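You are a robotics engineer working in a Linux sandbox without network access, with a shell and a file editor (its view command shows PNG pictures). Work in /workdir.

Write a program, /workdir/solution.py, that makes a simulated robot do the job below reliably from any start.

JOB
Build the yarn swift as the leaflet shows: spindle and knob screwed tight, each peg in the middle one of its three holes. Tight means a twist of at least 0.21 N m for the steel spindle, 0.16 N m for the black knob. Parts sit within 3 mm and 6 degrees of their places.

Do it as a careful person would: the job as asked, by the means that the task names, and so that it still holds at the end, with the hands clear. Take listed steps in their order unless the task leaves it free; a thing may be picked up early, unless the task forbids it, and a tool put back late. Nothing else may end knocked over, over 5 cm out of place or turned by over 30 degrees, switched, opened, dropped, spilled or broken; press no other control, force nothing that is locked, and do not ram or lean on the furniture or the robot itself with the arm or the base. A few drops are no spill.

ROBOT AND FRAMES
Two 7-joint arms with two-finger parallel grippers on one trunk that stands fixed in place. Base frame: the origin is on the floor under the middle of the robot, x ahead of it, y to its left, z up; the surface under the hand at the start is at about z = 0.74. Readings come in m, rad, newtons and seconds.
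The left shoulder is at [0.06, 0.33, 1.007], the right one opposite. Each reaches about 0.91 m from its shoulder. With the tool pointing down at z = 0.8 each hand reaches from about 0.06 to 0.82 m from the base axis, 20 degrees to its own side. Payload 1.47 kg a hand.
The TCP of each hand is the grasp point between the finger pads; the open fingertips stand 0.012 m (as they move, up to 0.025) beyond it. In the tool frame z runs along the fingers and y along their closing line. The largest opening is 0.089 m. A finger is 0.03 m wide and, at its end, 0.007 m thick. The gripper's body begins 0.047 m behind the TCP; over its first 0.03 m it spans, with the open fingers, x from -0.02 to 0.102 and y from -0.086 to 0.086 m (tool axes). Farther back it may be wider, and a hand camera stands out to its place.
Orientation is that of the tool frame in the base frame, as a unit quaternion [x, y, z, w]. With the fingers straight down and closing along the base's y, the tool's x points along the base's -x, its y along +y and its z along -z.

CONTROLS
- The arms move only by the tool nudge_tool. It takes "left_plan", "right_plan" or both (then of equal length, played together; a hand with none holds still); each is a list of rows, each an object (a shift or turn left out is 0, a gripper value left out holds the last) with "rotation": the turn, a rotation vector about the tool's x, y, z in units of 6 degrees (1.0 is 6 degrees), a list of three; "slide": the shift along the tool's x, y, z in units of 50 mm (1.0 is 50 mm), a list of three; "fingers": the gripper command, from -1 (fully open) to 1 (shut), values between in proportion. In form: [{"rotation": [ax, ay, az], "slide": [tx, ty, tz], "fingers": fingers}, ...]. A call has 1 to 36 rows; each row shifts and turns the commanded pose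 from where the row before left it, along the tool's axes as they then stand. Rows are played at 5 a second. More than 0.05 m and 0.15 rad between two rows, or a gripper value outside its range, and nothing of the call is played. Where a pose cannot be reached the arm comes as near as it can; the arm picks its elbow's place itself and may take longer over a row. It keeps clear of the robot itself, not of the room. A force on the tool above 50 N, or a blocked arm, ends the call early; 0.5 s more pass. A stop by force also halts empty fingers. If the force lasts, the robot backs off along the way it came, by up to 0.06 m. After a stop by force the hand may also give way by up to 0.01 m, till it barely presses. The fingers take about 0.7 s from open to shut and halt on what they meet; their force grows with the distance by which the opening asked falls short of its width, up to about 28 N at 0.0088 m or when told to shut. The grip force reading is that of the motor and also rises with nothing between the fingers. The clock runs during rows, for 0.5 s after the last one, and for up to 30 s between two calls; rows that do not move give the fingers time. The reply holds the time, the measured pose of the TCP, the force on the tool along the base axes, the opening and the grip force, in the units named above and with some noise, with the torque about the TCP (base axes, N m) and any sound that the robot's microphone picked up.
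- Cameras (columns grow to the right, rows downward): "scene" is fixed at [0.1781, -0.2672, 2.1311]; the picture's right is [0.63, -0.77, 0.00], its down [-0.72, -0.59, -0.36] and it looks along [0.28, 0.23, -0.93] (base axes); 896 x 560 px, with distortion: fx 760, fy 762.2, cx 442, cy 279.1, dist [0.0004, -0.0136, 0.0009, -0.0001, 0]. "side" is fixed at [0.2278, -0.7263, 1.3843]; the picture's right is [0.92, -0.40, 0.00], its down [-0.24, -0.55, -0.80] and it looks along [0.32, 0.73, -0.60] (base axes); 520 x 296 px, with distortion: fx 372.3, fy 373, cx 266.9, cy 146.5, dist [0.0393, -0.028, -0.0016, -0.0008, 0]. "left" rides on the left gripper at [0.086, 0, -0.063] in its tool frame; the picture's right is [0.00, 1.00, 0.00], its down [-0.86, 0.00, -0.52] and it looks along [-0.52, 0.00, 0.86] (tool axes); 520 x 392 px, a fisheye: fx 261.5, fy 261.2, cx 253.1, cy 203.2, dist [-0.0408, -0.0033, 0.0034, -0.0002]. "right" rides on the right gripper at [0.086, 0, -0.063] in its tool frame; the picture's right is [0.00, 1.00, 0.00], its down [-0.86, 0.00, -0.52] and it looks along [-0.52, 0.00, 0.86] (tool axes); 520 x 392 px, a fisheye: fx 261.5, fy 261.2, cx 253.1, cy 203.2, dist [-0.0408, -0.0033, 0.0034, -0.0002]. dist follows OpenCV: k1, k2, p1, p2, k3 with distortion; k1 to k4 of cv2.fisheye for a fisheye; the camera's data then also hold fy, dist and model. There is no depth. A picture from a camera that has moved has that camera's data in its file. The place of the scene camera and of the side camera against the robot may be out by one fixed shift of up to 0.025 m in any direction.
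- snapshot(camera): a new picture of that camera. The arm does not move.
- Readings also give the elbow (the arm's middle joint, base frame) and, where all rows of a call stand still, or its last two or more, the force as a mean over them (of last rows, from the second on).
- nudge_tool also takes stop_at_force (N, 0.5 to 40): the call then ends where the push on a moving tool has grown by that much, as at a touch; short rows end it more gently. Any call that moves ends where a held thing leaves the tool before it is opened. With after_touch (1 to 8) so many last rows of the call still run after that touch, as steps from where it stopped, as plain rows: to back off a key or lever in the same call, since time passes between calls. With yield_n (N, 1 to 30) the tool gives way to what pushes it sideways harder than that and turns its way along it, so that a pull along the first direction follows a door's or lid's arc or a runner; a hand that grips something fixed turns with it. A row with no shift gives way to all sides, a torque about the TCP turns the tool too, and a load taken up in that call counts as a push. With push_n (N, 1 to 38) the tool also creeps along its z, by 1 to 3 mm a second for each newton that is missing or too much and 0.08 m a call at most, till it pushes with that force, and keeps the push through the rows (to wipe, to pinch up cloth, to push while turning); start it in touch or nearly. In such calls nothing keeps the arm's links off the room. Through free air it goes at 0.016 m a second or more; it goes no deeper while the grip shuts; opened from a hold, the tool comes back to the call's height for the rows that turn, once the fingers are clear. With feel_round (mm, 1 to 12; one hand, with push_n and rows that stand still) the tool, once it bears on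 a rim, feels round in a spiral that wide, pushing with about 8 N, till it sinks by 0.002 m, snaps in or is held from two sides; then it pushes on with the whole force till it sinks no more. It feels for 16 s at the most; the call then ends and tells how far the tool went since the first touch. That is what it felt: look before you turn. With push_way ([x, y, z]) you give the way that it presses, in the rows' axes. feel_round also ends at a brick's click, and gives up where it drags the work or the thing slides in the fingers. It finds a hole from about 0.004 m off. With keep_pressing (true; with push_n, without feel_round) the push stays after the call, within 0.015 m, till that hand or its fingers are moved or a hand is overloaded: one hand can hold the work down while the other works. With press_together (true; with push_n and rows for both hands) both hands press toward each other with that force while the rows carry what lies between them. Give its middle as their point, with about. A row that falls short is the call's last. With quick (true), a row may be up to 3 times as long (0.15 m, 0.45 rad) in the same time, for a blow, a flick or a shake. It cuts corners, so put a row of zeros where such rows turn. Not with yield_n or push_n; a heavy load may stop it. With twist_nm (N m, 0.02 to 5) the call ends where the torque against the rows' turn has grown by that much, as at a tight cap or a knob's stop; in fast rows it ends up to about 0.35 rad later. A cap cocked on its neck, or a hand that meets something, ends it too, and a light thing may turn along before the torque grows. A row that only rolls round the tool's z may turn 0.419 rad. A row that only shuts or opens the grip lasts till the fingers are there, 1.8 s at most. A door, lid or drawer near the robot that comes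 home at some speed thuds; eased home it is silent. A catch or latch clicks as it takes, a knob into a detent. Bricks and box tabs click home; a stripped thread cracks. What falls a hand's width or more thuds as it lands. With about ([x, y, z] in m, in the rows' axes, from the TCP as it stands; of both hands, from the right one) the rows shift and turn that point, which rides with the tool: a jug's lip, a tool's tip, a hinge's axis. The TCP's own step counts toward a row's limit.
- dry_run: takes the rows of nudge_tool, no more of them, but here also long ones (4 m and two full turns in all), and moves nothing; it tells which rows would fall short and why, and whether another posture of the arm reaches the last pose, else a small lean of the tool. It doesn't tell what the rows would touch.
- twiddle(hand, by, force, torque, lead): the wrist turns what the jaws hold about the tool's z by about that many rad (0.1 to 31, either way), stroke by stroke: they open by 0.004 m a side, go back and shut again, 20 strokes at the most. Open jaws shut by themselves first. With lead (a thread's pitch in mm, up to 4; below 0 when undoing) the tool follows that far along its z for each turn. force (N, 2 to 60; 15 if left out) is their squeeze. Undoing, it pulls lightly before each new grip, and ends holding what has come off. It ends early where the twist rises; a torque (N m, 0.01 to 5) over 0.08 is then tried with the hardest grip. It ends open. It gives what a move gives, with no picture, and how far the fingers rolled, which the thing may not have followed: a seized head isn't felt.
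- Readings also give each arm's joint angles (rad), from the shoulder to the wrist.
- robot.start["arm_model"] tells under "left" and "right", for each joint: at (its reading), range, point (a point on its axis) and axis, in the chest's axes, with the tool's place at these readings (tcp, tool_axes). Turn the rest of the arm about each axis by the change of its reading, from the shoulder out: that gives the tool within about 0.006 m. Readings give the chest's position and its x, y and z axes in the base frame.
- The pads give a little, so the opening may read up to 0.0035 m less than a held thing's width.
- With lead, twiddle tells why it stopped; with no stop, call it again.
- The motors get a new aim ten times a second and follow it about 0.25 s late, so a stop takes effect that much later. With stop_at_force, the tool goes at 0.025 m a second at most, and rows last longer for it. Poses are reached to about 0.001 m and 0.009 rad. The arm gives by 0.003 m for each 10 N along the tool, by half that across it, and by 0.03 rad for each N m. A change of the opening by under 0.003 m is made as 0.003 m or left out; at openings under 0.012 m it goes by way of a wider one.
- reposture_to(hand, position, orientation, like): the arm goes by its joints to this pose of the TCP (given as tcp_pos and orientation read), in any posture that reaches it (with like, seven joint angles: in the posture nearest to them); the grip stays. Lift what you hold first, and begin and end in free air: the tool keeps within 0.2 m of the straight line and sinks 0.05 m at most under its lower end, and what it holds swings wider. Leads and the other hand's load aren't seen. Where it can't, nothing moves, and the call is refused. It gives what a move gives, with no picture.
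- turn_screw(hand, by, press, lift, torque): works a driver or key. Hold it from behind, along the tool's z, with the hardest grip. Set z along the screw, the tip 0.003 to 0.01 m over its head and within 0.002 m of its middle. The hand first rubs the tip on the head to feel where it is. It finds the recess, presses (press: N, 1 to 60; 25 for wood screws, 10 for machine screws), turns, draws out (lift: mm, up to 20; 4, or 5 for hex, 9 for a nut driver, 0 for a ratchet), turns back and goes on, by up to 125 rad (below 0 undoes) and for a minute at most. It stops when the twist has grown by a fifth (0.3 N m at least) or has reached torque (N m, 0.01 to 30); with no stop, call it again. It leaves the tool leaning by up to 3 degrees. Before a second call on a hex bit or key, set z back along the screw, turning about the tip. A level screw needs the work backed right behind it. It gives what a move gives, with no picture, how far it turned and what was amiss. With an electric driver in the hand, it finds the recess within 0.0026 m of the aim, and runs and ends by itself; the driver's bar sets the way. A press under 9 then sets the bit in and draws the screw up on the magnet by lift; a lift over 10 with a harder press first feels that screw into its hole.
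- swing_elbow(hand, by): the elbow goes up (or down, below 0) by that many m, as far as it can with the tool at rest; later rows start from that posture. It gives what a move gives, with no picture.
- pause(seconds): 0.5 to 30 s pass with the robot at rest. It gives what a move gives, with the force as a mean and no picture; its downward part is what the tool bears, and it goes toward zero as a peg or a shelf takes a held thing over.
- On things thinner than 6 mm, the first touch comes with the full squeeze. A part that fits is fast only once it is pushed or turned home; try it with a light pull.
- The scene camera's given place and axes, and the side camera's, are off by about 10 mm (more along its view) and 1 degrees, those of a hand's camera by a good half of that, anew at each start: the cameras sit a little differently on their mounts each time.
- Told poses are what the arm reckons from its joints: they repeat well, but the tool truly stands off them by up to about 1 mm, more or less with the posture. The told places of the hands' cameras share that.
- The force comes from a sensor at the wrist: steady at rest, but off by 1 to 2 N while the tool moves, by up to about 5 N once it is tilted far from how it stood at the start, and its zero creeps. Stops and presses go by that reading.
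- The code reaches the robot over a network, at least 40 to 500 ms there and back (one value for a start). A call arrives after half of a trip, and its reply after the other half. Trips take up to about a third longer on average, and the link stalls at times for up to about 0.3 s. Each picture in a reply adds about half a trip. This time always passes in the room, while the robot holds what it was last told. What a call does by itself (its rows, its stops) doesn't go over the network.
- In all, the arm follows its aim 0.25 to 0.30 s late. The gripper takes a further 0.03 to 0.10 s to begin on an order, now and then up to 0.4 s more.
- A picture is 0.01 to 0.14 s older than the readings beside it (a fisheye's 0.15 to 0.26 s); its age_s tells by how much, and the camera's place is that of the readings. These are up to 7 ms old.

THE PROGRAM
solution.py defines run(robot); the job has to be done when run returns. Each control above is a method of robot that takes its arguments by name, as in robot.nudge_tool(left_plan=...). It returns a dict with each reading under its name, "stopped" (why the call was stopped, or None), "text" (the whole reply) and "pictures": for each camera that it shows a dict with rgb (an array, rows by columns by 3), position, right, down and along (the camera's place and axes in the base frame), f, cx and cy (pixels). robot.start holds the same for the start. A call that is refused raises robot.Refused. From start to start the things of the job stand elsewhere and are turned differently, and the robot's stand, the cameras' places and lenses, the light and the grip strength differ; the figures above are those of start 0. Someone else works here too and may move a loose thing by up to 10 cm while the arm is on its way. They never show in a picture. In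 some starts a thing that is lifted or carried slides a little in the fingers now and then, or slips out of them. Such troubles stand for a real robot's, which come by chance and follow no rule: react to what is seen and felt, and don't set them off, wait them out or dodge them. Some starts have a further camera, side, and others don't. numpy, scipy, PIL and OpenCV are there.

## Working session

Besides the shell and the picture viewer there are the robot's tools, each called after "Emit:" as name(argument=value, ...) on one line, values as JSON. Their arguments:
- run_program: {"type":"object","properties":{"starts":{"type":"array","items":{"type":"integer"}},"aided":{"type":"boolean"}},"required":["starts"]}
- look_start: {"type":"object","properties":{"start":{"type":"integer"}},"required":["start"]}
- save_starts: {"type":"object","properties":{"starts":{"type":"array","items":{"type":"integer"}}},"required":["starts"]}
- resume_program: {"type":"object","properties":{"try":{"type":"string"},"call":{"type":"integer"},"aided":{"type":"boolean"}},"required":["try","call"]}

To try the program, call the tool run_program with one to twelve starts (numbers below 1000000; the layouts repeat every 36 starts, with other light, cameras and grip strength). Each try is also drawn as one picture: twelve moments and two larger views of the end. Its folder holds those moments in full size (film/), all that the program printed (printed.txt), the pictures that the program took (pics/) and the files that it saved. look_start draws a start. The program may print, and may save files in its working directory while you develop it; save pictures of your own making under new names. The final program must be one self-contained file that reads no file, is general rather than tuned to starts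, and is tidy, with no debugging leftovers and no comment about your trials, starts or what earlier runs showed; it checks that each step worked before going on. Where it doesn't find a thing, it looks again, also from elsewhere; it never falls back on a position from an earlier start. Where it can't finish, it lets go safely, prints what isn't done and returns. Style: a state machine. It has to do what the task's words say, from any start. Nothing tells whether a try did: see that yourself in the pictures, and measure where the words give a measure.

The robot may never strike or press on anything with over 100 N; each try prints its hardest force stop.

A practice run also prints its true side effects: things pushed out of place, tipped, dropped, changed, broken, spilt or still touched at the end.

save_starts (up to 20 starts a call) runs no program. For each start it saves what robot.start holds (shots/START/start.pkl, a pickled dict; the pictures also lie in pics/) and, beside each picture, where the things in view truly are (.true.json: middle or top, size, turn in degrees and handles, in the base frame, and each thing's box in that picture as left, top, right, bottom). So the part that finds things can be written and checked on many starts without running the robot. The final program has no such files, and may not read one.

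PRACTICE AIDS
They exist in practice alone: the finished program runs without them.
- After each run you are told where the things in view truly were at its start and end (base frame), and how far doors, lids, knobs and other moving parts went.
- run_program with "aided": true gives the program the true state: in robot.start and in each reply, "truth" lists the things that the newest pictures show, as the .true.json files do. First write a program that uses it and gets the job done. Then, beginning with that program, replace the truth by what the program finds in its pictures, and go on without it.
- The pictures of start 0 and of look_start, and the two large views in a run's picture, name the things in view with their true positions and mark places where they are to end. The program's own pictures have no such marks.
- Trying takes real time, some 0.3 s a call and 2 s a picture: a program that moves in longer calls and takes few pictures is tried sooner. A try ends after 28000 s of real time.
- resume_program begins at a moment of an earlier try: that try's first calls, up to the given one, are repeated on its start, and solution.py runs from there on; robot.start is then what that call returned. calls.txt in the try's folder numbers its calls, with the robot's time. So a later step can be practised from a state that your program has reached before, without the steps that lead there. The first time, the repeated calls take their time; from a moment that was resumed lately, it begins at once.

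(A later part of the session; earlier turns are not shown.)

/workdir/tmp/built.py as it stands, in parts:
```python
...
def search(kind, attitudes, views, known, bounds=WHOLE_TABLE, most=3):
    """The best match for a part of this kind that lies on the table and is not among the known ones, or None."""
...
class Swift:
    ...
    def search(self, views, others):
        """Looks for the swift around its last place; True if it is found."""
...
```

```bash
cd /workdir; cat src/d_plan.py
```

```text
# ---------------------------------------------------------------------------------------------
# Ways to hold the parts
# ---------------------------------------------------------------------------------------------

ARMS, FEET = ("beech arm", "walnut arm"), ("beech foot", "walnut foot")
BARS = ARMS + FEET


@dataclass(eq=False)
class Grip:
    """The tool's pose in a part's frame. mounts: whether the part can be fitted while held so."""
    tool: np.ndarray
    width: float
    cost: float
    mounts: bool


def pinch(width, point, tilt=0, aside=0, depth=0, frame=np.eye(4), cost=0.0, mounts=False):
    """A grip (mm, degrees) with a point of the part depth behind the fingertips and aside from their middle."""
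    tool = frame @ moved(pointing_down(0, tilt * DEG), np.array(point) * MM)
    return Grip(tool @ shift(-aside * MM, 0, depth * MM - fingertip(width * MM)), width * MM, cost, mounts)


def bar_grips(shape, places, tilts, rolls=(0,)):
    """Grips across a bar's +x half, tilted along it and rolled about it.

    places: distances from its middle, below zero with the camera outside, and their costs.
    """
    grips = []
    for (place, cost), tilt, roll in itertools.product(places, tilts, rolls):
        slant = abs(wrap(roll, 90))
        width, height = np.ptp(shape.corners, axis=0)[[2, 1] if round(roll / 90) % 2 else [1, 2]] / MM
        low = 2.5 + 15 * abs(np.sin(tilt * DEG)) + (width / 2 + 13) * np.sin(slant * DEG) - height / 2
        frame = shift(*shape.middle) @ turn(z=np.pi * (place < 0)) @ turn(x=roll * DEG)
        grips.append(pinch(width + slant / 8, (place, 0, low), tilt, frame=frame, mounts=roll == 0,
                           cost=cost + abs(tilt) / 40 + slant / 2))
    return grips


def drum_grips(width, height, mounts):
    """Grips across a round part from all slants, firm ones and ones that keep clear of the table."""
    return [pinch(width, (0, 0, height), tilt, aside, depth, mounts=mounts,
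                  cost=cost + abs(np.sin(tilt * DEG)) + abs(aside) / 15)
            for tilt in range(-180, 180, 12) for aside in (-9, 0, 9) for depth, cost in ((0.5, 3.5), (2.5, 1.4), (6, 0.5))]


BAR_PLACES = ((42, 0), (-42, 0.8), (70, 2.5), (-70, 3.3))
LEANING_GRIPS = {kind: bar_grips(SHAPES[kind], BAR_PLACES, (0, 15, -15), (9, -9, 16, -16)) for kind in BARS}
GRIPS = {kind: bar_grips(SHAPES[kind], BAR_PLACES, (0, 15, -15, 30), (0, 90, -90, 180)) for kind in BARS}
GRIPS.update({
    "spacer": [pinch(27, (0, 0, 12), mounts=True)] + drum_grips(27, 16, True),
    "ring": [pinch(26.5, (0, 0, 1.5), mounts=True)] + drum_grips(26.5, 4.5, True),
    "knob": [pinch(30, (0, 0, 6), mounts=True)] + drum_grips(30, 13, False),
    "spindle": [pinch(8, (0, 0, 75), mounts=True), pinch(8, (0, 0, 84), cost=1.5, mounts=True),
                *(pinch(29.5, (0, 0, 29), side * tilt, 0, 6, cost=abs(tilt - 90) / 40)
                  for side in (-1, 1) for tilt in (70, 90, 110, 125)),
                *(pinch(16, (0, 0, radius), 0, aside, frame=shift(z=29 * MM) @ turn(x=np.pi / 2),
                        cost=radius / 4 + abs(aside) / 12) for radius in (7, 9) for aside in (-8, 0, 8)),
                *(pinch(8, (0, 0, place), side * tilt, 0, depth, cost=1 + abs(place - 35) / 30 + abs(tilt - 98) / 30)
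                  for side in (-1, 1) for place, tilt, depth in (
                      (3, 98, 10), (3, 120, 9), (58, 98, 6), (68, 98, 5), (80, 98, 4), (95, 98, 3),
                      (57, 80, 4), (57, 68, 2), (72, 80, 2.5), (72, 68, 0)))],
    "peg": [pinch(14, (0, 0, 35), mounts=True), pinch(14, (0, 0, 44), cost=2.0, mounts=True),
            *(pinch(14, (0, 0, place), side * (90 + tilt), 0, depth, cost=place / 30 + abs(tilt) / 15)
              for side in (-1, 1) for place in (20, 50, 75)
              for tilt, depth in ((0, 4), (20, 1), (-20, 1), (35, -3), (-35, -3)))],
})
FOOT_HOLDS = bar_grips(SHAPES["beech foot"], ((84, 0),), (-25, -33, -41, -50)) + \
    bar_grips(SHAPES["beech foot"], ((-84, 0.3),), (20, 33))
ARM_HOLDS = bar_grips(SHAPES["beech arm"], ((147, 0),), (0, -15, -30)) + \
    bar_grips(SHAPES["beech arm"], ((-147, 0.3),), (0, 15, 30))
COLLAR_HOLDS = [pinch(29.5, (0, 0, 28), -40, -8, 1.5), pinch(29.5, (0, 0, 28), -33, -8, 1.5, cost=0.5)]


@lru_cache(maxsize=None)
def symmetries(kind, step=15):
    """The turns, in a part's frame, that leave it looking the same."""
    if kind in BARS:
        return [np.eye(4), turn(z=np.pi)]
    middle = SHAPES[kind].middle
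    flips = [np.eye(4), shift(*middle) @ turn(y=np.pi) @ shift(*-middle)][:2 if kind in ("spacer", "ring") else 1]
    return [flip @ turn(z=angle * DEG) for flip in flips for angle in range(0, 360, step)]


# ---------------------------------------------------------------------------------------------
# Planning
# ---------------------------------------------------------------------------------------------

HOVER = 55 * MM
STANDOFF = 65 * MM


class Relief:
    """A height map of what stands on the table. The hands come to everything from straight above."""

    ORIGIN, SIZE = np.array([-0.1, -0.8]), np.array([650, 800])
    CROWDING = ((0, 8.0), (1, 4.0), (2, 2.0), (3, 1.0), (5, 0.3), (7, 0.0))

    def __init__(self, points):
        heights = np.full(self.SIZE, TABLE, np.float32)
        np.maximum.at(heights, self.cells(points), points[:, 2])
        self.maps = {0: cv2.morphologyEx(heights, cv2.MORPH_CLOSE, np.ones((5, 5)))}

    def cells(self, points):
        cells = np.clip(np.rint((points[..., :2] - self.ORIGIN) / CELL).astype(int), 0, self.SIZE - 1)
        return cells[..., 0], cells[..., 1]

    def widened(self, margin):
        if margin not in self.maps:
            self.maps[margin] = cv2.dilate(self.maps[0], cv2.getStructuringElement(cv2.MORPH_ELLIPSE, (2 * margin + 1,) * 2))
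        return self.maps[margin]

    def rise(self, points, margin=12):
        """How far the points must rise to be over everything within margin cells of them."""
        return (self.widened(margin)[self.cells(points)] - points[:, 2]).max()

    def crowding(self, tool, opening):
        """A cost for how close the gripper comes to things beside it; infinity if it touches."""
        skin = gripper(opening).skin
        points = apply(tool, skin)
        points[:, 2] -= 4 * MM * ramp(fingertip(opening) - skin[:, 2], 0.01, 0.04)
        cells, crowding = self.cells(points), np.inf
        for margin, cost in self.CROWDING:
            if (self.widened(margin)[cells] > points[:, 2] - 0.5 * MM).any():
                break
            crowding = cost
        return crowding

    def distances(self):
        """How far each cell is from the nearest thing."""
        return cv2.distanceTransform((self.maps[0] < TABLE + 2 * MM).astype(np.uint8), cv2.DIST_L2, 5) * CELL


@dataclass
class Stance:
    """A hand at a part that is turned by variant, and how wide the hand opens there."""
    cost: float
    hand: str
    grip: Grip
    variant: np.ndarray
    opening: float

    def tool(self, part_pose):
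        return part_pose @ self.variant @ self.grip.tool


@dataclass
class Transfer:
    """How a part is taken and set down. With a meeting it changes hands there, in the receiver's stance."""
    cost: float
    take: Stance
    give: Stance
    meeting: np.ndarray = None
    receiver: Stance = None


def cheapest(options):
    return min((option for option in options if option), key=lambda option: option.cost, default=None)


@lru_cache(maxsize=None)
def shared_grips(kind, first, second):
    """The turns of the second grip at which a hand can take the part over from one with the first."""
    def gap(relative, openings, backs):
        points = apply(relative, gripper(openings[1]).skin)
        return min(gripper(openings[0]).distance(points + back).min() for back in backs)

    variants, ways = [], (0, 0.5 * STANDOFF, STANDOFF)
    for variant in symmetries(kind, 45):
        relative = inverse(first.tool) @ variant @ second.tool
        if (gap(relative, (first.width, second.width + 0.024), [-way * relative[:3, 2] for way in ways]) > 5 * MM
                and gap(relative, (first.width + 0.016, second.width), [way * UP for way in ways]) > 5 * MM):
            variants.append(variant)
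    return variants


class Planner:
    """Chooses stances among the things on the table.

    The targets are about to be gripped. failures: how often each hand and grip has led to a mishap.
    """

    def __init__(self, arms, obstacles, targets, failures):
        self.arms, self.failures = arms, failures
        self.bare = Relief(obstacles)
        self.full = Relief(np.vstack([obstacles] + [body.skin() for body in targets])) if targets else self.bare

    def stance(self, hand, grip, part_pose, variants, taking=True, rise=HOVER, sequel=lambda tool: [], penalty=lambda tool: 0):
        """The best stance with this grip, or None. sequel: the poses that the hand goes on to; penalty: a further cost."""
        arm, relief, best = self.arms[hand], self.full if taking else self.bare, None
        tools = [part_pose @ variant @ grip.tool for variant in variants]
        doubt = 3 * max(self.failures[hand, grip] - 1, 0)
        strains = [doubt + max(arm.strain(each) + penalty(each) for each in [tool, *sequel(tool)]) for tool in tools]
        for k in np.argsort(strains):
            limit, later = best.cost if best else np.inf, sequel(tools[k])
            if strains[k] >= limit:
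                break
            shut = max(self.bare.crowding(tool, grip.width) for tool in [tools[k], *later])
            if strains[k] + shut >= limit:
                continue
            crowding, opening = min((relief.crowding(tools[k], grip.width + play) + abs(play - 0.022) * 10, grip.width + play)
                                    for play in (0.030, 0.022, 0.016, 0.012, 0.008))
            cost = strains[k] + max(shut, crowding)
            if cost < limit and arm.reaches(tools[k], moved(tools[k], rise * UP), *later[-1:]):
                best = Stance(cost, hand, grip, variants[k], opening)
        return best

    def hold(self, hands, grips, part_pose, variants, **options):
        """The best stance of any of the hands with any of the grips, or None."""
        stances = [self.stance(hand, grip, part_pose, variants, **options) for hand in hands for grip in grips]
        return min(filter(None, stances), key=lambda stance: stance.cost + stance.grip.cost, default=None)

    def carry(self, body, grips, goal, variants, hands=HANDS, **options):
        """The best way to take the part to the goal in one hand, or None."""
        best = None
        for grip, hand in itertools.product(sorted(grips, key=lambda grip: grip.cost), hands):
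            if best and grip.cost + 2.0 >= best.cost:
                break
            take = self.stance(hand, grip, body.pose, symmetries(body.kind))
            if give := take and self.stance(hand, grip, goal, variants, False, **options):
                best = cheapest([best, Transfer(grip.cost + take.cost + give.cost, take, give)])
        return best

    def hand_over(self, body, grips, goal, variants, hands=HANDS, **options):
        """The best way to take the part in one hand and bring it to the goal in the other, or None."""
        takes = [self.stance(OTHER[hand], grip, body.pose, symmetries(body.kind)) for hand in hands for grip in GRIPS[body.kind]]
        gives = [self.stance(hand, grip, goal, variants, False, **options) for hand in hands for grip in grips]
        pairs = [Transfer(take.cost + take.grip.cost + give.cost + give.grip.cost, take, give)
                 for take, give in itertools.product(filter(None, takes), filter(None, gives)) if take.hand != give.hand]
        for pair in sorted(pairs, key=lambda pair: pair.cost):
            for variant, meeting in self.meetings(body, pair):
                pair.meeting = meeting
                pair.receiver = Stance(0.0, pair.give.hand, pair.give.grip, variant, pair.give.grip.width + 0.024)
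                return pair
        return None

    def meetings(self, body, pair):
        """Poses in the air at which both hands can hold the part, with the turn of the receiver's grip.

        Crossed closing lines come first, since each pair of pads then squares the part for the other.
        """
        giver, receiver, options = self.arms[pair.take.hand], self.arms[pair.give.hand], []
        first = pair.take.grip.tool
        for variant in shared_grips(body.kind, pair.take.grip, pair.give.grip):
            second = variant @ pair.give.grip.tool
            across, down = unit((first - second)[:3, 2]), (first + second)[:3, 2]
            downs = [unit(down)] if norm(down) > 0.3 else [unit(np.cross(across, side * first[:3, 1])) for side in (-1, 1)]
            for down, heading, x, y in itertools.product(downs, (60, 90, 120), (0.42, 0.52), (-0.1, 0.0, 0.1)):
                upright = pose(np.array([across, np.cross(across, down), -down]))
                meeting = shift(x, y, TABLE + 0.15) @ turn(z=-giver.side * heading * DEG) @ upright @ shift(*-body.shape.middle)
                strain = giver.strain(meeting @ first) + receiver.strain(meeting @ second)
                options.append((strain + abs(y) + 5 * abs(first[:3, 1] @ second[:3, 1]), variant, meeting))
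        for cost, variant, meeting in sorted(options, key=lambda option: option[0]):
            tools = [meeting @ first, meeting @ variant @ pair.give.grip.tool]
            if np.isfinite(cost):
                points = np.vstack([body.at(meeting).skin()] + [apply(tool, gripper(0.06).skin) for tool in tools])
                lift = (max(self.bare.rise(points), TABLE + 0.04 - points[:, 2].min()) + 0.025) * UP
                if all(arm.reaches(moved(tool, lift), moved(tool, lift) @ shift(z=-STANDOFF))
                       for arm, tool in zip((giver, receiver), tools)):
                    yield variant, moved(meeting, lift)

    def free_spots(self, body, attitude, area, site, keep_out, for_both):
        """Poses in which the part can lie on a clear spot away from the site, the best first."""
        distances, spots = self.bare.distances(), []
        places = np.mgrid[area[0, 0]:area[1, 0]:0.015, area[0, 1]:area[1, 1]:0.015, TABLE:TABLE + 0.5].reshape(3, -1).T
        near, far = np.sort([norm((places - arm.pivots[0])[:, :2]) for arm in self.arms.values()], 0)
        costs = norm(places - body.middle) + 4 * np.maximum((far if for_both else near) - 0.62, 0) + 4 * np.maximum(0.3 - near, 0)
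        costs += 20 * np.maximum(0.31 - places[:, 0], 0)
        for angle in np.arange(0, 360, 15) * DEG:
            lying = turn(z=angle) @ resting(body.kind, attitude)
            skin = apply(lying, body.shape.skin)[:, :2]
            points = places[:, None, :2] + np.unique(np.rint(skin / 0.012), axis=0) * 0.012
            room = np.minimum(distances[self.bare.cells(points)], norm(points - site[:2]) - keep_out + 0.03).min(1)
            inside = ((points > area[0]) & (points < area[1])).all((1, 2))
            merit = np.where(inside & (room > 0.025), costs + 8 * np.maximum(0.05 - room, 0), np.inf)
            spots.append((merit.min(), moved(lying, places[merit.argmin()])))
        spots.sort(key=lambda spot: spot[0])
        turns = symmetries(body.kind, 90) if len(body.shape.drums) and abs(attitude[2, 2]) < 0.99 else [np.eye(4)]
        return [spot @ each for merit, spot in spots if np.isfinite(merit) and merit < spots[0][0] + 0.12 for each in turns]

    def viewpoint(self, place, hands, points, avoid):
        """A hand and a pose for it that looks down at the place aslant, from a heading unlike those to avoid.

        The points ride on the tool and stay clear of everything.
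        """
        options = []
        for hand, heading, tilt in itertools.product(hands, np.arange(0, 360, 20) * DEG, np.array([-15, 0, 15]) * DEG):
            tool = pointing_down(heading, tilt)
            tool = moved(tool, place + [0, 0, 0.01] - apply(tool, [-0.03, 0, 0.13]))
            tool = moved(tool, max(self.bare.rise(apply(tool, points)) + 0.03, 0) * UP)
            alike = sum(abs(wrap(heading - other)) < 90 * DEG for other in avoid)
            options.append((self.arms[hand].strain(tool) + 3 * alike + 10 * tool[2, 3] + (tilt < 0), hand, tool))
        for _, hand, tool in sorted(options, key=lambda option: option[0]):
            if self.arms[hand].reaches(tool):
                return hand, tool
        raise Mishap("no hand can look at that place")

    def route(self, hand, start, goal, points, floor):
        """Poses a row apart that take the points, which ride on the tool, over everything on the way."""
        arm = self.arms[hand]
        ends = [np.r_[tool[:3, 3], arm.twist(tool), attitude_of(tool)[1]] for tool in (start, goal)]
        change = ends[1] - ends[0]
        turning = abs(change[3] + arm.azimuth(goal[:3, 3]) - arm.azimuth(start[:3, 3]))
        count = int(max(norm(change[:3]) / 0.035, np.hypot(turning, norm(change[4:])) / 0.125)) + 1
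        tools = [moved(turn(*v[4:]) @ pose(arm.upright(v[:3], v[3])[:3, :3]), v[:3]) for v in np.linspace(*ends, count + 1)]
        heights = []
        for tool in tools:
            placed = apply(tool, points)
            heights.append(tool[2, 3] + max(self.bare.rise(placed) + 0.015, floor - placed[:, 2].min(), 0))
        heights = np.minimum(np.maximum.accumulate(heights), np.maximum.accumulate(heights[::-1])[::-1])
        heights = cv2.dilate(heights, np.ones(3)).ravel()
        corners = [start, *(arm.drawn_in(moved(tool, (height - tool[2, 3]) * UP)) for tool, height in zip(tools, heights)), goal]
        return [step for a, b in zip(corners, corners[1:]) if not np.allclose(a, b, atol=0.3 * MM)
                for step in straight(a, b, 0.045)]
```

```bash
cd /workdir; python3 - <<'E'
import re,glob
import numpy as np
def sw(l):
    m=re.search(r'swift \[(.*?)\] \[(.*?)\]',l)
    return (np.array(m.group(1).split(),float),np.array(m.group(2).split(),float)) if m else None
for f in sorted(glob.glob('runs/0[346][01356]_start*/notes.txt')):
    L=open(f).read().splitlines()
    for i,l in enumerate(L):
        if 'TIGHTEN knob' in l:
            j=i+1; before=None; n=0
            while j<len(L) and ' t=' not in L[j]:
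                before=sw(L[j]) or before; n+='torque' in L[j]; j+=1
            after=next((sw(x) for x in L[j:] if sw(x)),None)
            if before and after and len(after[1])==4: print(f[5:18], n, np.round(after[1]-before[1],1), after[0][:2], 'offset', round((before[1][2]-before[1][0])%90,1))
E
python3 - <<'E'
from PIL import Image
import glob
print(sorted(glob.glob('/workdir/runs/061_start133/film/*')))
E
```

```text
031_start18/n 2 [-0.5 -0.2 -6.8 -6.9] [ 0.4  -0.82] offset 43.0
031_start19/n 3 [  4.6   4.  -10.1 -10.3] [1.6 9.8] offset 47.1
031_start20/n 2 [ 5.8  5.6 -3.7 -3.5] [  2.3 -14. ] offset 45.5
031_start23/n 3 [ 4.2  4.  -6.6 -6.8] [ 5.7 -9.5] offset 45.1
031_start24/n 2 [4.7 5.7 3.6 3.5] [-1.00e-02 -1.31e+01] offset 42.8
031_start26/n 2 [-0.6 -0.4 -1.9 -1.9] [-0.01  0.02] offset 44.2
031_start27/n 3 [ 4.7  4.9 -3.3 -2.8] [  7.1 -10.5] offset 43.3
031_start30/n 3 [4.6 4.8 1.1 1.2] [ -7.6 -19.6] offset 41.3
031_start32/n 2 [ 5.7  5.1 -4.7 -5.8] [8.4 6.3] offset 43.9
033_start28/n 2 [ 1.000e-01 -2.000e-01 -9.700e+00  3.502e+02] [1.4 0.2] offset 45.3
033_start29/n 3 [ 5.2  5.  -3.9 -4.9] [ -2.7 -15.6] offset 44.4
033_start35/n 3 [ 4.5  4.8 -8.2 -7.7] [  0.04 -10.9 ] offset 45.4
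033_start36/n 2 [-0.3  0.  -6.7 -6.5] [ 0.23 -0.59] offset 45.0
033_start39/n 3 [ 6.2  5.7 -4.7 -4.6] [ -8.6 -14.5] offset 44.7
033_start43/n 2 [-1.2 -1.1 -5.8 -5.8] [-0.21  0.62] offset 42.5
033_start47/n 3 [ 6.1  6.  -2.3 -2.3] [  3.6 -22. ] offset 43.5
033_start48/n 2 [  1.    0.5 354.3  -5.8] [ 2.2 -3. ] offset 45.2
033_start58/n 3 [ 6.2  6.2 -6.2 -7.4] [  1.7 -10.5] offset 44.3
033_start61/n 3 [ 5.7  5.9 -1.8 -1.5] [  6.1 -14.7] offset 44.7
033_start69/n 2 [  2.6   2.6 -10.9 -10.6] [ 1. -3.] offset 45.1
036_start73/n 3 [ 4.   4.8 -3.3 -4.6] [  2.1 -10.8] offset 42.9
036_start74/n 3 [6.4 6.3 2.2 2.5] [ -2.3 -14.6] offset 40.8
036_start76/n 3 [ 6.1  5.4 -7.  -6.9] [2.  8.5] offset 46.5
036_start77/n 2 [-0.6 -0.5 -1.4 -1.4] [ 0.38 -0.2 ] offset 43.1
036_start78/n 3 [ 2.8  5.3 -1.4 -2.7] [  3.5 -16.1] offset 43.5
036_start80/n 3 [ 5.1  5.4 -2.7 -2.5] [ -5.1 -11.4] offset 44.9
036_start81/n 3 [ 0.  -0.4 -6.2 -6.3] [-0.36  0.31] offset 43.3
036_start82/n 2 [ 7.1  7.5 -0.3 -0.5] [ -4.2 -15.5] offset 43.6
036_start85/n 3 [ 4.4  4.6 -8.8 -8.4] [  0.19 -10.1 ] offset 41.5
036_start86/n 2 [ 8.8  8.9  0.4 -1.3] [14.5  4.2] offset 42.9
036_start87/n 3 [ 8.3  7.6 -1.1 -0.7] [  0.29 -14.1 ] offset 44.4
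036_start88/n 3 [10.8 11.4 -0.7 -2.3] [-11.2 -10.7] offset 43.6
043_start100/ 2 [ 5.3  5.1 -2.4 -3.8] [ 5.2 -8.4] offset 43.7
043_start89/n 2 [ 6.4  5.7 -5.5 -7.3] [ 6.2 -7.4] offset 44.1
043_start90/n 3 [ 2.8  3.4 -6.6 -6.7] [ -1.4 -11.1] offset 45.0
043_start91/n 3 [ 4.8  4.7 -3.2 -4.9] [ 8.8 -8. ] offset 43.6
043_start92/n 3 [ 3.5  3.4 -2.7 -2.8] [  4.7 -10.7] offset 43.5
043_start93/n 3 [  3.6   3.7 -11.2 -11.1] [ 1. -7.] offset 45.3
043_start94/n 3 [ 8.   7.6 -4.  -3.6] [2.4 9.3] offset 45.1
043_start95/n 3 [ 5.1  5.6 -7.6 -7.1] [-2.2 -9.9] offset 45.0
043_start96/n 2 [   4.7 -355.    -5.7   -6.6] [ -0.4 -11.9] offset 43.7
043_start97/n 3 [ 6.   6.9 -3.2 -2.5] [ -3.5 -11.6] offset 44.9
043_start98/n 3 [ 4.6  4.5 -5.5 -6. ] [5.   0.31] offset 40.1
043_start99/n 3 [  3.4   3.3 -11.5 -11. ] [ 2.6 -6.7] offset 45.3
045_start106/ 3 [8.1 8.6 2.  2.7] [ -7.1 -12.5] offset 45.1
060_start125/ 2 [  4.1   3.8  -9.1 -10.4] [ 3.1 -6.2] offset 43.9
060_start129/ 2 [ 8.   7.4 -0.8 -2.5] [  7.2 -12. ] offset 43.5
060_start133/ 3 [ 6.7  6.4 -4.6 -4.2] [  4.  -13.4] offset 44.4
060_start134/ 2 [  3.4   3.4 353.9  -5.9] [6.7 3.6] offset 45.0
060_start135/ 3 [  4.1   3.5  -5.1 353.7] [ 7.  -9.6] offset 43.6
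['/workdir/runs/061_start133/film/00_0s.png', '/workdir/runs/061_start133/film/01_28s.png', '/workdir/runs/061_start133/film/02_75s.png', '/workdir/runs/061_start133/film/03_102s.png', '/workdir/runs/061_start133/film/04_132s.png', '/workdir/runs/061_start133/film/05_171s.png', '/workdir/runs/061_start133/film/06_233s.png', '/workdir/runs/061_start133/film/07_292s.png', '/workdir/runs/061_start133/film/08_362s.png', '/workdir/runs/061_start133/film/09_451s.png', '/workdir/runs/061_start133/film/10_589s.png', '/workdir/runs/061_start133/film/11_714s.png']
```

```bash
cd /workdir; cat src/a_geometry.py | sed -n 95,312p
```

```text
    """The angle between the pose's z axis and the vertical."""
    return np.arccos(np.clip(a[2, 2], -1, 1))


def pointing_down(heading, tilt=0.0):
    """A tool pose whose camera looks along heading, its fingers tilted that way by tilt."""
    return turn(z=heading) @ turn(y=np.pi - tilt)


# ---------------------------------------------------------------------------------------------
# Shapes
# ---------------------------------------------------------------------------------------------

class Shape:
    """A union of boxes (x0, x1, y0, y1, z0, z1) and drums about z (radius, z0, z1), given in mm.

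    Holes (x, y, z, radius, facing) are rims on faces that look up (1) or down (-1) along z.
    """

    def __init__(self, material, boxes=(), drums=(), holes=(), spacing=4.0):
        self.material = material
        self.boxes = np.array(boxes, float).reshape(-1, 3, 2) * MM
        self.drums = np.array(drums, float).reshape(-1, 3) * MM
        self.holes = np.array(holes, float).reshape(-1, 5) * [MM, MM, MM, MM, 1]
        self.spacing = spacing * MM
        self.hulls = [np.array(list(itertools.product(*box))) for box in self.boxes]
        self.hulls += [np.vstack([self.circle(r, z, 16)[0] for z in ends]) for r, *ends in self.drums]
        self.corners = np.vstack(self.hulls)
        self.middle = (self.corners.min(0) + self.corners.max(0)) / 2
        self.radius = norm(self.corners - self.middle).max()

    @staticmethod
    def circle(radius, z, count):
        """Points on a circle about the z axis, and their tangents."""
        a = (np.arange(count) + 0.5) * 2 * np.pi / count
        return (np.c_[radius * np.cos(a), radius * np.sin(a), np.full(count, z)],
                np.c_[-np.sin(a), np.cos(a), np.zeros(count)])

    def steps(self, low, high, margin=0.0):
        return np.linspace(low + margin, high - margin, int((high - low) / self.spacing) + 2)

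    @cached_property
    def skin(self):
        """Points all over the surface."""
        points = [np.array(np.meshgrid(*[self.steps(*span) for span in box])).reshape(3, -1).T
                  for box in self.boxes]
        points += [self.circle(radius, z, 20)[0] for r, *ends in self.drums
                   for z in self.steps(*ends) for radius in (r, r / 2)]
        points = np.vstack(points)
        return points[self.distance(points) > -0.2 * MM]

    @cached_property
    def edges(self):
        """Points on the sharp edges, their tangents, and which way a hole's rim faces (else 0)."""
        found = []
        for box, axis in itertools.product(self.boxes, range(3)):
            spans = [self.steps(*span, 1.5 * MM) if k == axis else span for k, span in enumerate(box)]
            points = np.array(np.meshgrid(*spans)).reshape(3, -1).T
            found.append((points, np.tile(np.eye(3)[axis], (len(points), 1)), 0))
        for radius, *ends in self.drums:
            found += [(*self.circle(radius, z, int(8 + radius / (0.6 * MM))), 0) for z in ends]
        for x, y, z, radius, facing in self.holes:
            points, tangents = self.circle(radius, z, 16)
            found.append((points + [x, y, 0], tangents, facing))
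        return (np.vstack([f[0] for f in found]), np.vstack([f[1] for f in found]),
                np.concatenate([np.full(len(f[0]), f[2]) for f in found]))

    def flanks(self, eye):
        """Points on the lines where the drums turn away from an eye."""
        points = [np.zeros((0, 3))]
        for radius, *ends in self.drums:
            if norm(eye[:2]) > 1.05 * radius:
                for side in (-1, 1):
                    rim = radius * level(bearing(eye) + side * np.arccos(radius / norm(eye[:2])))
                    points.append(rim + np.outer(self.steps(*ends, 1.0 * MM), UP))
        return np.vstack(points)

    def distance(self, points):
        """The signed distance of each point from the shape."""
        best = np.full(len(points), np.inf)
        excess = [np.abs(points - box.mean(1)) - np.diff(box).T / 2 for box in self.boxes]
        excess += [np.c_[norm(points[:, :2]) - r, np.abs(points[:, 2] - (a + b) / 2) - (b - a) / 2]
                   for r, a, b in self.drums]
        for e in excess:
            best = np.minimum(best, norm(np.maximum(e, 0)) + np.minimum(e.max(1), 0))
        return best

    def cast(self, eye, rays):
        """How far along each ray the shape is hit; infinity for a miss."""
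        rays = np.where(np.abs(rays) < 1e-9, 1e-9, rays)
        spans = []
        for box in self.boxes:
            a, b = (box[:, 0] - eye) / rays, (box[:, 1] - eye) / rays
            spans.append((np.minimum(a, b).max(1), np.maximum(a, b).min(1)))
        for radius, low, high in self.drums:
            flat = (rays[:, :2] ** 2).sum(1)
            centre = -(rays[:, :2] @ eye[:2]) / flat
            square = centre ** 2 - (eye[:2] @ eye[:2] - radius ** 2) / flat
            half = np.where(square > 0, np.sqrt(np.abs(square)), -1.0)
            a, b = (low - eye[2]) / rays[:, 2], (high - eye[2]) / rays[:, 2]
            spans.append((np.maximum(centre - half, np.minimum(a, b)),
                          np.minimum(centre + half, np.maximum(a, b))))
        return np.min([np.where((near < far) & (near > 0), near, np.inf) for near, far in spans], 0)


def bar(material, length, width, height, notch_up, hole_places, hole_radius):
    """A bar with a half-lap notch in its middle."""
    x, y, gap = length / 2, width / 2, width / 2 + 0.5
    bridge = (0, height / 2) if notch_up else (height / 2, height)
    holes = [(0, 0, bridge[1], hole_radius, 1), (0, 0, bridge[0], hole_radius, -1)]
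    for place, side in itertools.product(hole_places, (-1, 1)):
        holes += [(side * place, 0, height, hole_radius, 1), (side * place, 0, 0, hole_radius, -1)]
    return Shape(material, holes=holes, spacing=5.0, boxes=[
        (-x, -gap, -y, y, 0, height), (gap, x, -y, y, 0, height), (-gap, gap, -y, y, *bridge)])


def chamfered(radius, low, high):
    return [(radius, low + 1.3, high - 1.3), (radius - 1.3, low, high)]


def sleeve(material, radius, height, bore):
    return Shape(material, drums=chamfered(radius, 0, height), holes=[(0, 0, height, bore, 1), (0, 0, 0, bore, -1)])


# Each part's origin is the middle of its underside as it sits in the finished swift.
SHAPES = {
    "beech foot": bar("beech", 200, 38, 26, True, (), 4.35),
    "walnut foot": bar("walnut", 200, 38, 26, False, (), 4.35),
    "beech arm": bar("beech", 330, 28, 18, True, (70, 110, 150), 4.2),
    "walnut arm": bar("walnut", 330, 28, 18, False, (70, 110, 150), 4.2),
    "spacer": sleeve("walnut", 13.6, 26, 4.3),
    "ring": sleeve("brass", 13.2, 8, 4.6),
    "spindle": Shape("steel", drums=[(3.8, 0, 21), *chamfered(14.6, 21, 37), (4, 37, 107), (3.2, 107, 108)], spacing=3.0),
    "knob": Shape("black", drums=[(8, 0, 6), (14.1, 6, 20)]),
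    "peg": Shape("beech", drums=[(3.9, 0, 15), (7, 15, 86), (8.2, 86, 90.5), (5.8, 90.5, 93.5)]),
    "block": Shape("beech", boxes=[(-82.5, 82.5, -47.5, 47.5, 0, 26)], holes=[(55, 0, 26, 4.55, 1)], spacing=5.0),
    "leaflet": Shape("paper", boxes=[(0, 3, -210, 210, 0, 282)], spacing=5.5),
}
LEAFLET_LEAN = 20 * DEG
PEG_SOCKETS = [(x * MM, y * MM, 11 * MM) for x in (-50, 0) for y in (-25, 25)]
PEG_RADIUS = 110 * MM
FINGERTIPS = Shape("black", spacing=1.5, boxes=[
    (-x, x, *sorted((side * inner, side * outer)), -22, tip) for side in (-1, 1)
    for x, inner, outer, tip in ((14.2, 44.4, 46.4, 10.8), (15, 46.4, 52, 10.7))])


def fingertip(opening):
    """How far the fingertips stand beyond the TCP; the fingers swing on links."""
    return np.sqrt(0.055 ** 2 - (0.035465 - (WIDEST - opening) / 2) ** 2) - 0.030039


@lru_cache(maxsize=None)
def gripper_shape(opening_mm):
    half, tip = opening_mm / 2, fingertip(opening_mm * MM) / MM
    boxes = [(-20, 30, -48, 48, -77, -47), (-38, 40, -48, 48, -150, -77), (-58, -33, -22, 22, -122, -78),
             (73, 110, -18, 18, -100, -62), (30, 85, -12, 12, -125, -85)]
    for side in (-1, 1):
        for x, inner, outer, low, high in ((15, 0, 7, tip - 12, tip), (15, 0, 12, tip - 45, tip - 12),
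                                           (17, 0, 25, tip - 64, tip - 42), (18, 5, 42, -88, tip - 64)):
            boxes.append((-x, x, *sorted((side * (half + inner), side * (half + outer))), low, high))
    return Shape("black", boxes=boxes, drums=[(48, -270, -150)], spacing=10.0)


def gripper(opening):
    """The gripper with its camera and the wrist, in the tool frame."""
    return gripper_shape(int(round(min(max(opening, 0.0), WIDEST) / MM)))


@dataclass(eq=False)
class Body:
    """A shape at a pose. A part's kind is its key in SHAPES."""
    kind: str
    shape: Shape
    pose: np.ndarray

    @property
    def place(self):
        return self.pose[:3, 3]

    @property
    def middle(self):
        return apply(self.pose, self.shape.middle)

    def at(self, new_pose):
        return Body(self.kind, self.shape, new_pose)

    def skin(self):
        return apply(self.pose, self.shape.skin)

    def distance(self, points):
        return self.shape.distance(apply(inverse(self.pose), points))

    def cast(self, eye, rays):
        return self.shape.cast(apply(inverse(self.pose), eye), rays @ self.pose[:3, :3])


def part(kind, part_pose):
    return Body(kind, SHAPES[kind], part_pose)


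def resting(kind, attitude):
    """The pose of a part that lies in that attitude, its middle over the origin, on z = 0."""
    shape = SHAPES[kind]
    middle = apply(attitude, shape.middle)
    return shift(-middle[0], -middle[1], -apply(attitude, shape.corners)[:, 2].min()) @ attitude


# The ways in which each part can lie; the first is the usual one.
BAR_ATTITUDES = [np.eye(4), turn(x=np.pi), turn(x=np.pi / 2)]
ATTITUDES = {kind: BAR_ATTITUDES for kind in SHAPES if kind.endswith(("foot", "arm"))}
ATTITUDES.update({
    "spacer": [np.eye(4), turn(y=np.pi / 2)],
    "ring": [np.eye(4), turn(y=np.pi / 2)],
    "knob": [np.eye(4), turn(y=np.pi), turn(y=np.pi / 2)],
    "spindle": [turn(y=98.5 * DEG), np.eye(4)],
    "peg": [turn(y=88.8 * DEG)],
    "block": [np.eye(4)],
})
```

```bash
cd /workdir; cat src/e_scene.py; cat dev/runlib.py | head -40
```

```text
# ---------------------------------------------------------------------------------------------
# The job and the table
# ---------------------------------------------------------------------------------------------

@dataclass(frozen=True)
class Step:
    """One part of the leaflet.

    home: the height of its underside when it is fitted; entry: that height where it first meets what
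    takes it; drive: how much of the way is screwed or pressed; on: the part that takes it; along: the
    bar from which its angle is taken; torque: the twist at which it is tight.
    """
    name: str
    kind: str
    home: float
    entry: float
    on: str = None
    along: str = "beech foot"
    angle: float = 0.0
    radius: float = 0.0
    drive: float = 0.0
    torque: float = 0.0


STEPS = [
    Step("beech foot", "beech foot", 0.0, 0.0),
    Step("walnut foot", "walnut foot", 0.0, 26 * MM, "beech foot", angle=90 * DEG),
    Step("spindle", "spindle", 5 * MM, 26 * MM, "walnut foot", drive=7 * MM, torque=0.21),
    Step("spacer", "spacer", 42 * MM, 113 * MM, "spindle"),
    Step("lower ring", "ring", 68 * MM, 113 * MM, "spindle"),
    Step("beech arm", "beech arm", 76 * MM, 113 * MM, "spindle", angle=45 * DEG),
    Step("walnut arm", "walnut arm", 76 * MM, 104 * MM, "spindle", "beech arm", 90 * DEG),
    Step("upper ring", "ring", 94 * MM, 113 * MM, "spindle"),
    Step("knob", "knob", 103 * MM, 113 * MM, "spindle", drive=8 * MM, torque=0.16),
    *(Step(f"peg {k + 1}", "peg", 79 * MM, 94 * MM, BARS[k % 2], BARS[k % 2], k // 2 * np.pi, PEG_RADIUS, 15 * MM)
      for k in range(4)),
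]
STEP = {step.name: step for step in STEPS}
FEET_ROOM, ARMS_ROOM = 0.125, 0.19
SEARCH_ORDER = (*BARS, "block", "peg", "leaflet", "spacer", "ring", "knob", "spindle")


class Swift:
    """The swift as far as it is built: its centre, each bar's yaw, and how far each part is from home."""

    def __init__(self, centre, yaw):
        self.centre, self.yaws, self.fitted, self.tight = centre, {"beech foot": yaw}, {}, set()
        self.lost = False

    def pending(self):
        return [step for step in STEPS if step not in self.fitted]

    def screws(self):
        return [step for step in STEPS if step.torque and step in self.fitted]

    def seat(self, step):
        yaw = self.yaws.get(step.kind, self.yaws.get(step.along, 0.0) + step.angle)
        return shift(*self.centre) @ turn(z=yaw) @ shift(step.radius, 0, step.home)

    def add(self, step, gap=0.0):
        if step.kind in BARS:
            self.yaws[step.kind] = bearing(self.seat(step)[:3, 0])
        self.fitted[step] = gap
        if gap > PITCH:
            self.tight.discard(step)

    def bodies(self):
        return {step.name: part(step.kind, moved(self.seat(step), gap * UP)) for step, gap in self.fitted.items()}

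    def spin(self, kinds, angle):
        for kind in set(kinds) & set(self.yaws):
            self.yaws[kind] += angle

    def likeliest_spin(self, kinds, views):
        """The turn of these bars at which the views show most of their wood."""
        angles, bodies = np.arange(-90, 90, 2) * DEG, self.bodies()
        covers = [bodies[kind] for kind in ARMS if kind in bodies and kind not in kinds]
        merit = -np.abs(angles)
        for body, view in itertools.product([bodies[kind] for kind in kinds], views):
            skin = body.skin()
            top = skin[skin[:, 2] > skin[:, 2].max() - MM][::2]
            points = np.array([apply(turned_about(np.eye(4), self.centre, angle), top) for angle in angles])
            pixels = view.pixels(points)
            wood = sample(view.materials[body.shape.material] * view.open, pixels) * view.shows(pixels)
            for cover in covers:
                wood *= np.isinf(cover.cast(view.eye, unit(points - view.eye).reshape(-1, 3))).reshape(wood.shape)
            merit += wood.sum(1)
        return angles[merit.argmax()]

    def fit_cross(self, kinds, views, others):
        """The best fit of the arms or of the feet, which may have spun and shifted since they were seen."""
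        def attempt(angle, reaches):
            first, *riders = [bodies[kind].at(turned_about(bodies[kind].pose, self.centre, angle)) for kind in kinds]
            return fit(first, views, others, LYING, reaches=(*reaches, 8, 5, 3, 3), riders=riders)

        bodies = self.bodies()
        others = others + [bodies[name] for name in bodies if name not in kinds]
        match = attempt(0.0, ())
        if match.share > 0.7:
            return match
        # A cross has the same outline after each quarter turn, so one that roughly fits has made none.
        spin = wrap(self.likeliest_spin(kinds, views), np.pi / 2 if match.share > 0.4 else np.pi)
        return max(match, attempt(spin, ()), attempt(spin, (22, 14)), key=lambda m: m.share)

    def locate(self, views, others):
        """Refits the swift to the views. True if they bear it out."""
        before, matches = (self.centre, dict(self.yaws)), []
        for kinds in filter(None, ([kind for kind in cross if STEP[kind] in self.fitted] for cross in (ARMS, FEET))):
            matches.append(match := self.fit_cross(kinds, views, others))
            note("cross", kinds[0], match.share, match.count, match.shown)  #DEV
            if match.share > 0.3 and match.count >= 12:
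                self.spin(kinds, wrap(bearing(match.body.pose[:3, 0]) - self.yaws[kinds[0]]))
            if good := list(filter(None, matches)):
                self.centre = np.r_[np.average([m.body.place[:2] for m in good], 0, [m.count for m in good]), TABLE]
        if not any(matches) or any(match.refuted for match in matches):
            self.centre, self.yaws = before
            return False
        for kind in (kind for kind in BARS if STEP[kind] in self.fitted):
            bodies = self.bodies()
            if match := fit(bodies[kind], views, others + list(bodies.values()), (1, 1, 0, 0, 0, 1.5), reaches=(5, 3, 3)):
                self.yaws[kind] = bearing(match.body.pose[:3, 0])
        return True

    def search(self, views, others):
        """Looks for the swift around its last place; True if it is found."""
        close, before = nearest(views, self.centre, 4), self.centre
        if self.locate(close, others):
            return True
        top = STEP["beech arm" if STEP["beech arm"] in self.fitted else "beech foot"]
        for guess in candidates(top.kind, np.eye(4), views, others, around(before, 0.32), TABLE + top.home, 4):
            self.centre = guess[:3, 3] - top.home * UP
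            if self.locate(nearest(views, self.centre, 4), others):
                return True
        self.centre = before
        return False

    def recover(self, views, others):
        """Finds the swift again, if need be without the bar that was fitted last."""
        self.lost = not self.search(views, others)
        last = list(self.fitted)[-1]
        if self.lost and last.kind in BARS:
            gap = self.fitted.pop(last)
            if self.fitted and not self.search(views, others):
                self.fitted[last] = gap
            else:
                self.lost = False


class Scene:
    """All that is known to be on the table."""

    def __init__(self):
        self.loose, self.socketed, self.fixtures = [], {}, {}
        self.clutter = np.zeros((0, 3))
        self.area = self.swift = None

    def around_swift(self):
        return self.loose + list(self.fixtures.values())

    def bodies(self, but=()):
        """Everything but the given loose parts and the fitted parts of the given names."""
        built = self.swift.bodies() if self.swift else {}
        return [body for body in self.around_swift() if body not in but] + [built[name] for name in built if name not in but]

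    def move(self, body, new_pose):
        """Gives a thing a new pose; the pegs go with their block."""
        body.pose = new_pose
        for peg, socket in self.socketed.items():
            peg.pose = self.fixtures["block"].pose @ shift(*socket)

    def remove(self, body):
        """Forgets a loose part, or the block with the pegs in it."""
        if body.kind == "block":
            del self.fixtures["block"]
            for peg in list(self.socketed):
                self.remove(peg)
        else:
            self.loose.remove(body)
            self.socketed.pop(body, None)

    def avoid(self, body):
        """Keeps the place of this body free from now on."""
        self.clutter = np.vstack([self.clutter, body.skin()])

    def missing(self, carried):
        """The kinds of thing whose place is not known, one entry for each."""
        wanted = Counter(["block", "leaflet"] + [step.kind for step in (self.swift.pending() if self.swift else STEPS)])
        wanted -= Counter(body.kind for body in self.around_swift() + carried)
        return ["swift"] * bool(self.swift and self.swift.lost) + sorted(wanted.elements(), key=SEARCH_ORDER.index)

    def take_stock(self, views, carried, place):
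        """Brings the scene up to date with the views. Gives the kinds that are still missing.

        place: where a part may have fallen or the swift been shifted, or None.
        """
        swift = self.swift
        if swift and swift.fitted and (swift.lost or norm((place - swift.centre)[:2]) < ARMS_ROOM):
            swift.recover(views, self.around_swift())
        for body in [body for body in self.around_swift() if body.kind != "leaflet"]:
            if body in self.around_swift():
                self.verify(body, nearest(views, body.middle, 4, 0.45))
        for kind in self.missing(carried):
            if kind != "swift":
                self.find(kind, views, place)
        return self.missing(carried)

    def verify(self, body, views):
        """Refits a thing, or forgets it if it is gone."""
        match = fit(body, views, self.bodies(), STANDING if body in self.socketed else LYING, reaches=(5, 4, 3, 3))
        if match.refuted:
            note("gone", body.kind, match.share, match.shown)  #DEV
            self.remove(body)
        elif match and body not in self.socketed:
            self.move(body, match.body.pose)

    def find(self, kind, views, place):
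        """Searches for one missing thing and adds it to the scene."""
        known, block = self.bodies(), self.fixtures.get("block")
        if kind in ("block", "leaflet"):
            if found := (search_block if kind == "block" else search_leaflet)(views, known):
                self.fixtures[kind] = found
            return
        if kind == "peg" and block:
            sockets = [socket for socket in PEG_SOCKETS if socket not in self.socketed.values()]
            pegs = [part(kind, block.pose @ shift(*socket)) for socket in sockets]
            shares = [fit(peg, nearest(views, peg.middle, 5), known, STANDING, reaches=(4, 3)).share for peg in pegs]
            if max(shares, default=0) > 0.35:
                self.loose.append(pegs[np.argmax(shares)])
                self.socketed[self.loose[-1]] = sockets[np.argmax(shares)]
                return
        found = (kind == "spindle" and block and search_spindle_at(block, views, known)
                 or search(kind, ATTITUDES[kind][:1], views, known))
        if place is not None and not (found and found.share > 0.85):
            rivals = [found, self.search_seats(kind, views, known), search(kind, ATTITUDES[kind][1:], views, known)]
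            found, fallen = best_of(rivals, []), search_fallen(kind, views, known, place)
            note("rivals", [r and (np.round(r.body.middle * 1000), round(np.degrees(lean(r.body.pose))), round(r.share, 2), r.count) for r in rivals + [fallen]])  #DEV
            if fallen and not (found and found.share > 0.88 * fallen.share):
                found = fallen
        note("find", kind, found and found.body.middle * 1000, found and np.degrees(lean(found.body.pose)), found and found.share)  #DEV
        if found:
            self.loose.append(found.body)

    def search_seats(self, kind, views, known):
        """The best match for a part that has come to rest at, or over, its seat in the swift, or None."""
        steps = [step for step in self.swift.pending()[:4] if step.kind == kind] if self.swift else []
        notch = SHAPES[kind].middle[2] if kind in BARS else 0.0
        guesses = [part(kind, moved(self.swift.seat(step), height * UP))
                   for step in steps for height in {0.0, notch, step.drive, step.entry - step.home}]
        return best_of([fit(guess, nearest(views, guess.middle, 4), known, (1, 1, 2, 2, 2, 3)) for guess in guesses], self.loose)

    def distance(self, body, place):
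        """How near the part comes to the upright line through a place."""
        return norm((body.skin() - place)[:, :2]).min()

    def parts_for(self, step):
        """The loose parts that suit a step: those out of their sockets first, then the nearest."""
        return sorted((body for body in self.loose if body.kind == step.kind),
                      key=lambda body: (body in self.socketed, self.distance(body, self.swift.centre)))

    def neighbours(self, body):
        """The parts that lie close beside one, the closest first."""
        gaps = {other: -overlap(body, other) for other in self.loose if other is not body and other not in self.socketed}
        return sorted((other for other in gaps if gaps[other] < 0.025), key=gaps.get)

    def adopt(self, step):
        """Takes a loose part for fitted if it lies at the step's seat, or has only to be driven home. True if there is one."""
        for body in self.parts_for(step):
            seat = part(step.kind, self.swift.seat(step))
            gap = np.clip((body.middle - seat.middle)[2], 0, step.drive)
            if seat.distance(body.skin() - gap * UP).max() < (8 if step.torque else 3) * MM:
                self.remove(body)
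                self.swift.add(step, gap)
                return True
        return False

    def in_the_way(self, swift, step):
        """The loose parts that must be moved before this step."""
        if STEPS.index(step) > STEPS.index(STEP["beech arm"]):
            return []
        room = ARMS_ROOM if step.kind == "beech arm" else FEET_ROOM
        seat = part("beech foot", swift.seat(STEPS[0]))
        return [body for body in self.loose if body.kind not in (step.kind, "peg") and
                (overlap(seat, body) > -0.03 if body.kind == "walnut foot" else self.distance(body, swift.centre) < room)]

    def lay_out(self, views):
        """Notes how far the table can be used and what else stands on it, and chooses the site.

        Toward the wall and on the right, where the floor can look like it, it is used as far as the parts lie.
        """
        self.clutter = search_clutter(views, self.bodies())
        parts = np.vstack([body.skin() for body in self.loose])
        table = np.vstack([search_table(views), parts])
        self.area = np.array([[table[:, 0].min() + 0.04, parts[:, 1].min() + 0.015],
                              [parts[:, 0].max(), table[:, 1].max() - 0.04]])
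        self.swift = self.choose_site()
        note("site", self.swift.centre, np.degrees(self.swift.yaws["beech foot"]))  #DEV

    def choose_site(self):
        """The swift at a place that both hands reach well and that takes the least clearing."""
        foot = next(body for body in self.loose if body.kind == "beech foot")
        grid = np.mgrid[0.42:0.621:0.01, -0.16:0.161:0.01, TABLE:TABLE + 0.5].reshape(3, -1).T
        places = np.vstack([grid, foot.place])

        def distances(points):
            return cKDTree(points[:, :2]).query(places[:, :2])[0]

        costs = norm((places[:, :2] - [0.52, -0.02]) / [0.10, 0.13]) ** 2 + np.r_[np.ones(len(grid)), 0]
        costs[-1] += 100 * ((places[-1] < grid.min(0)) | (places[-1] > grid.max(0)))[:2].any()
        costs += 30 * np.maximum(self.area[0] + [0.14, 0.1] - places[:, :2], 0).sum(1)
        for body in self.fixtures.values():
            costs += 100 * np.maximum((0.15 if body.kind == "block" else 0.24) - distances(body.skin()), 0)
        rings = []
        for body in self.loose:
            away = distances(body.skin())
            if body.kind == "peg":
                costs += 100 * np.maximum(0.20 - away, 0) + 10 * np.maximum(0.23 - away, 0)
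            elif body.kind == "ring":
                rings.append(away)
            elif not body.kind.endswith("foot"):
                room = ARMS_ROOM if body.kind in ("walnut arm", "knob") else FEET_ROOM
                costs += (away < room + 0.004) * (1.5 if body.kind in BARS else 1.0)
            elif body is not foot:
                costs[:-1] += 1.2 * (away[:-1] < 0.07)
        costs += (np.sort(rings, 0) < np.array([[FEET_ROOM], [ARMS_ROOM]]) + 0.004).sum(0)
        if costs.argmin() == len(grid):
            return Swift(foot.place.copy(), bearing(foot.pose[:3, 0]))
        sites = [Swift(places[costs.argmin()], yaw * DEG) for yaw in (70, 160, 55, 145, 85, 175, 40, 130, 100, 10, 25, 115)]
        return min(sites, key=lambda swift: len(self.in_the_way(swift, STEPS[0])))
from lib import *
import built
class Run:
    def __init__(s,name):
        s.start,s.log,s.marks=pickle.load(open(f'/workdir/runs/{name}/log.pkl','rb'))
    def builder(s,n):
        """state at the last mark at or before call n"""
        m=[m for m in s.marks if m[0]<=n][-1]
        class F: start=s.start; Refused=KeyError
        if 'rgb' not in F.start['pictures']['left']: pass
        b=restore(F,m[2]); b.rig.readings=s.readings(m[0]); return b
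    def readings(s,n):
        for name,k,r in s.log[:n][::-1]:
            if name!='snapshot' and isinstance(r,dict): return r
        return s.start
    def view(s,n,mounts=None):
        """n: 1-based call number of a snapshot"""
        name,k,r=s.log[n-1]; assert name=='snapshot',name; h=k['camera']; rd=s.readings(n)
        mounts=mounts or s.builder(max(n,s.marks[min(1,len(s.marks)-1)][0])).rig.mounts
        return View(r['pictures'][h],h,mounts[h],[Body('gripper',gripper(rd[x+'_gripper_width']),tool(rd,x)) for x in HANDS])
    def truth(s,n,name):
        return [t for t in s.log[n-1][2].get('truth',[]) if NAMES.get(t['name'],t['name'])==name]
    def show(s,a,b):
        for i in range(a,min(b,len(s.log))+1):
            name,k,r=s.log[i-1]
            if name=='snapshot': print(i,'snap',k['camera']); continue
            if not isinstance(r,dict): print(i,name,r); continue
            h=k.get('hand') or ('left' if 'left_plan' in k else 'right')
            print(i,name[:5],h[0],len(k.get(h+'_plan',[])),{a:b for a,b in k.items() if a not in('hand','left_plan','right_plan','position','like','orientation','about')},'t%.1f'%r['time_s'],(np.array(r[h+'_tcp_pos'])*1000).round(1),'F',r[h+'_contact_force'],'M',r[h+'_moment'],'w%.1f'%(r[h+'_gripper_width']*1000),r['stopped'] or '')
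def sheet(R,ns,bodies=None,s=1.3,out='tmp/a.png',cols=2):
    ims=[]
    for n in ns:
        v=R.view(n); b=R.builder(n); bs=bodies or b.scene.bodies(); im=drawfit(v,bs,s); cv2.putText(im,'%d %s'%(n,v.hand),(5,20),0,0.6,(0,255,255),2); ims.append(im)
    while len(ims)%cols: ims.append(ims[0]*0)
    cv2.imwrite(out,np.vstack([np.hstack(ims[i:i+cols]) for i in range(0,len(ims),cols)]))
def zoom(v,bodies,centre,half=55,s=5,others=None):
    im=drawfit(v,bodies,s,others); c=(v.pixels(centre)*s).astype(int); h=half*s
    im=cv2.copyMakeBorder(im,h,h,h,h,0); return im[c[1]:c[1]+2*h,c[0]:c[0]+2*h]
```

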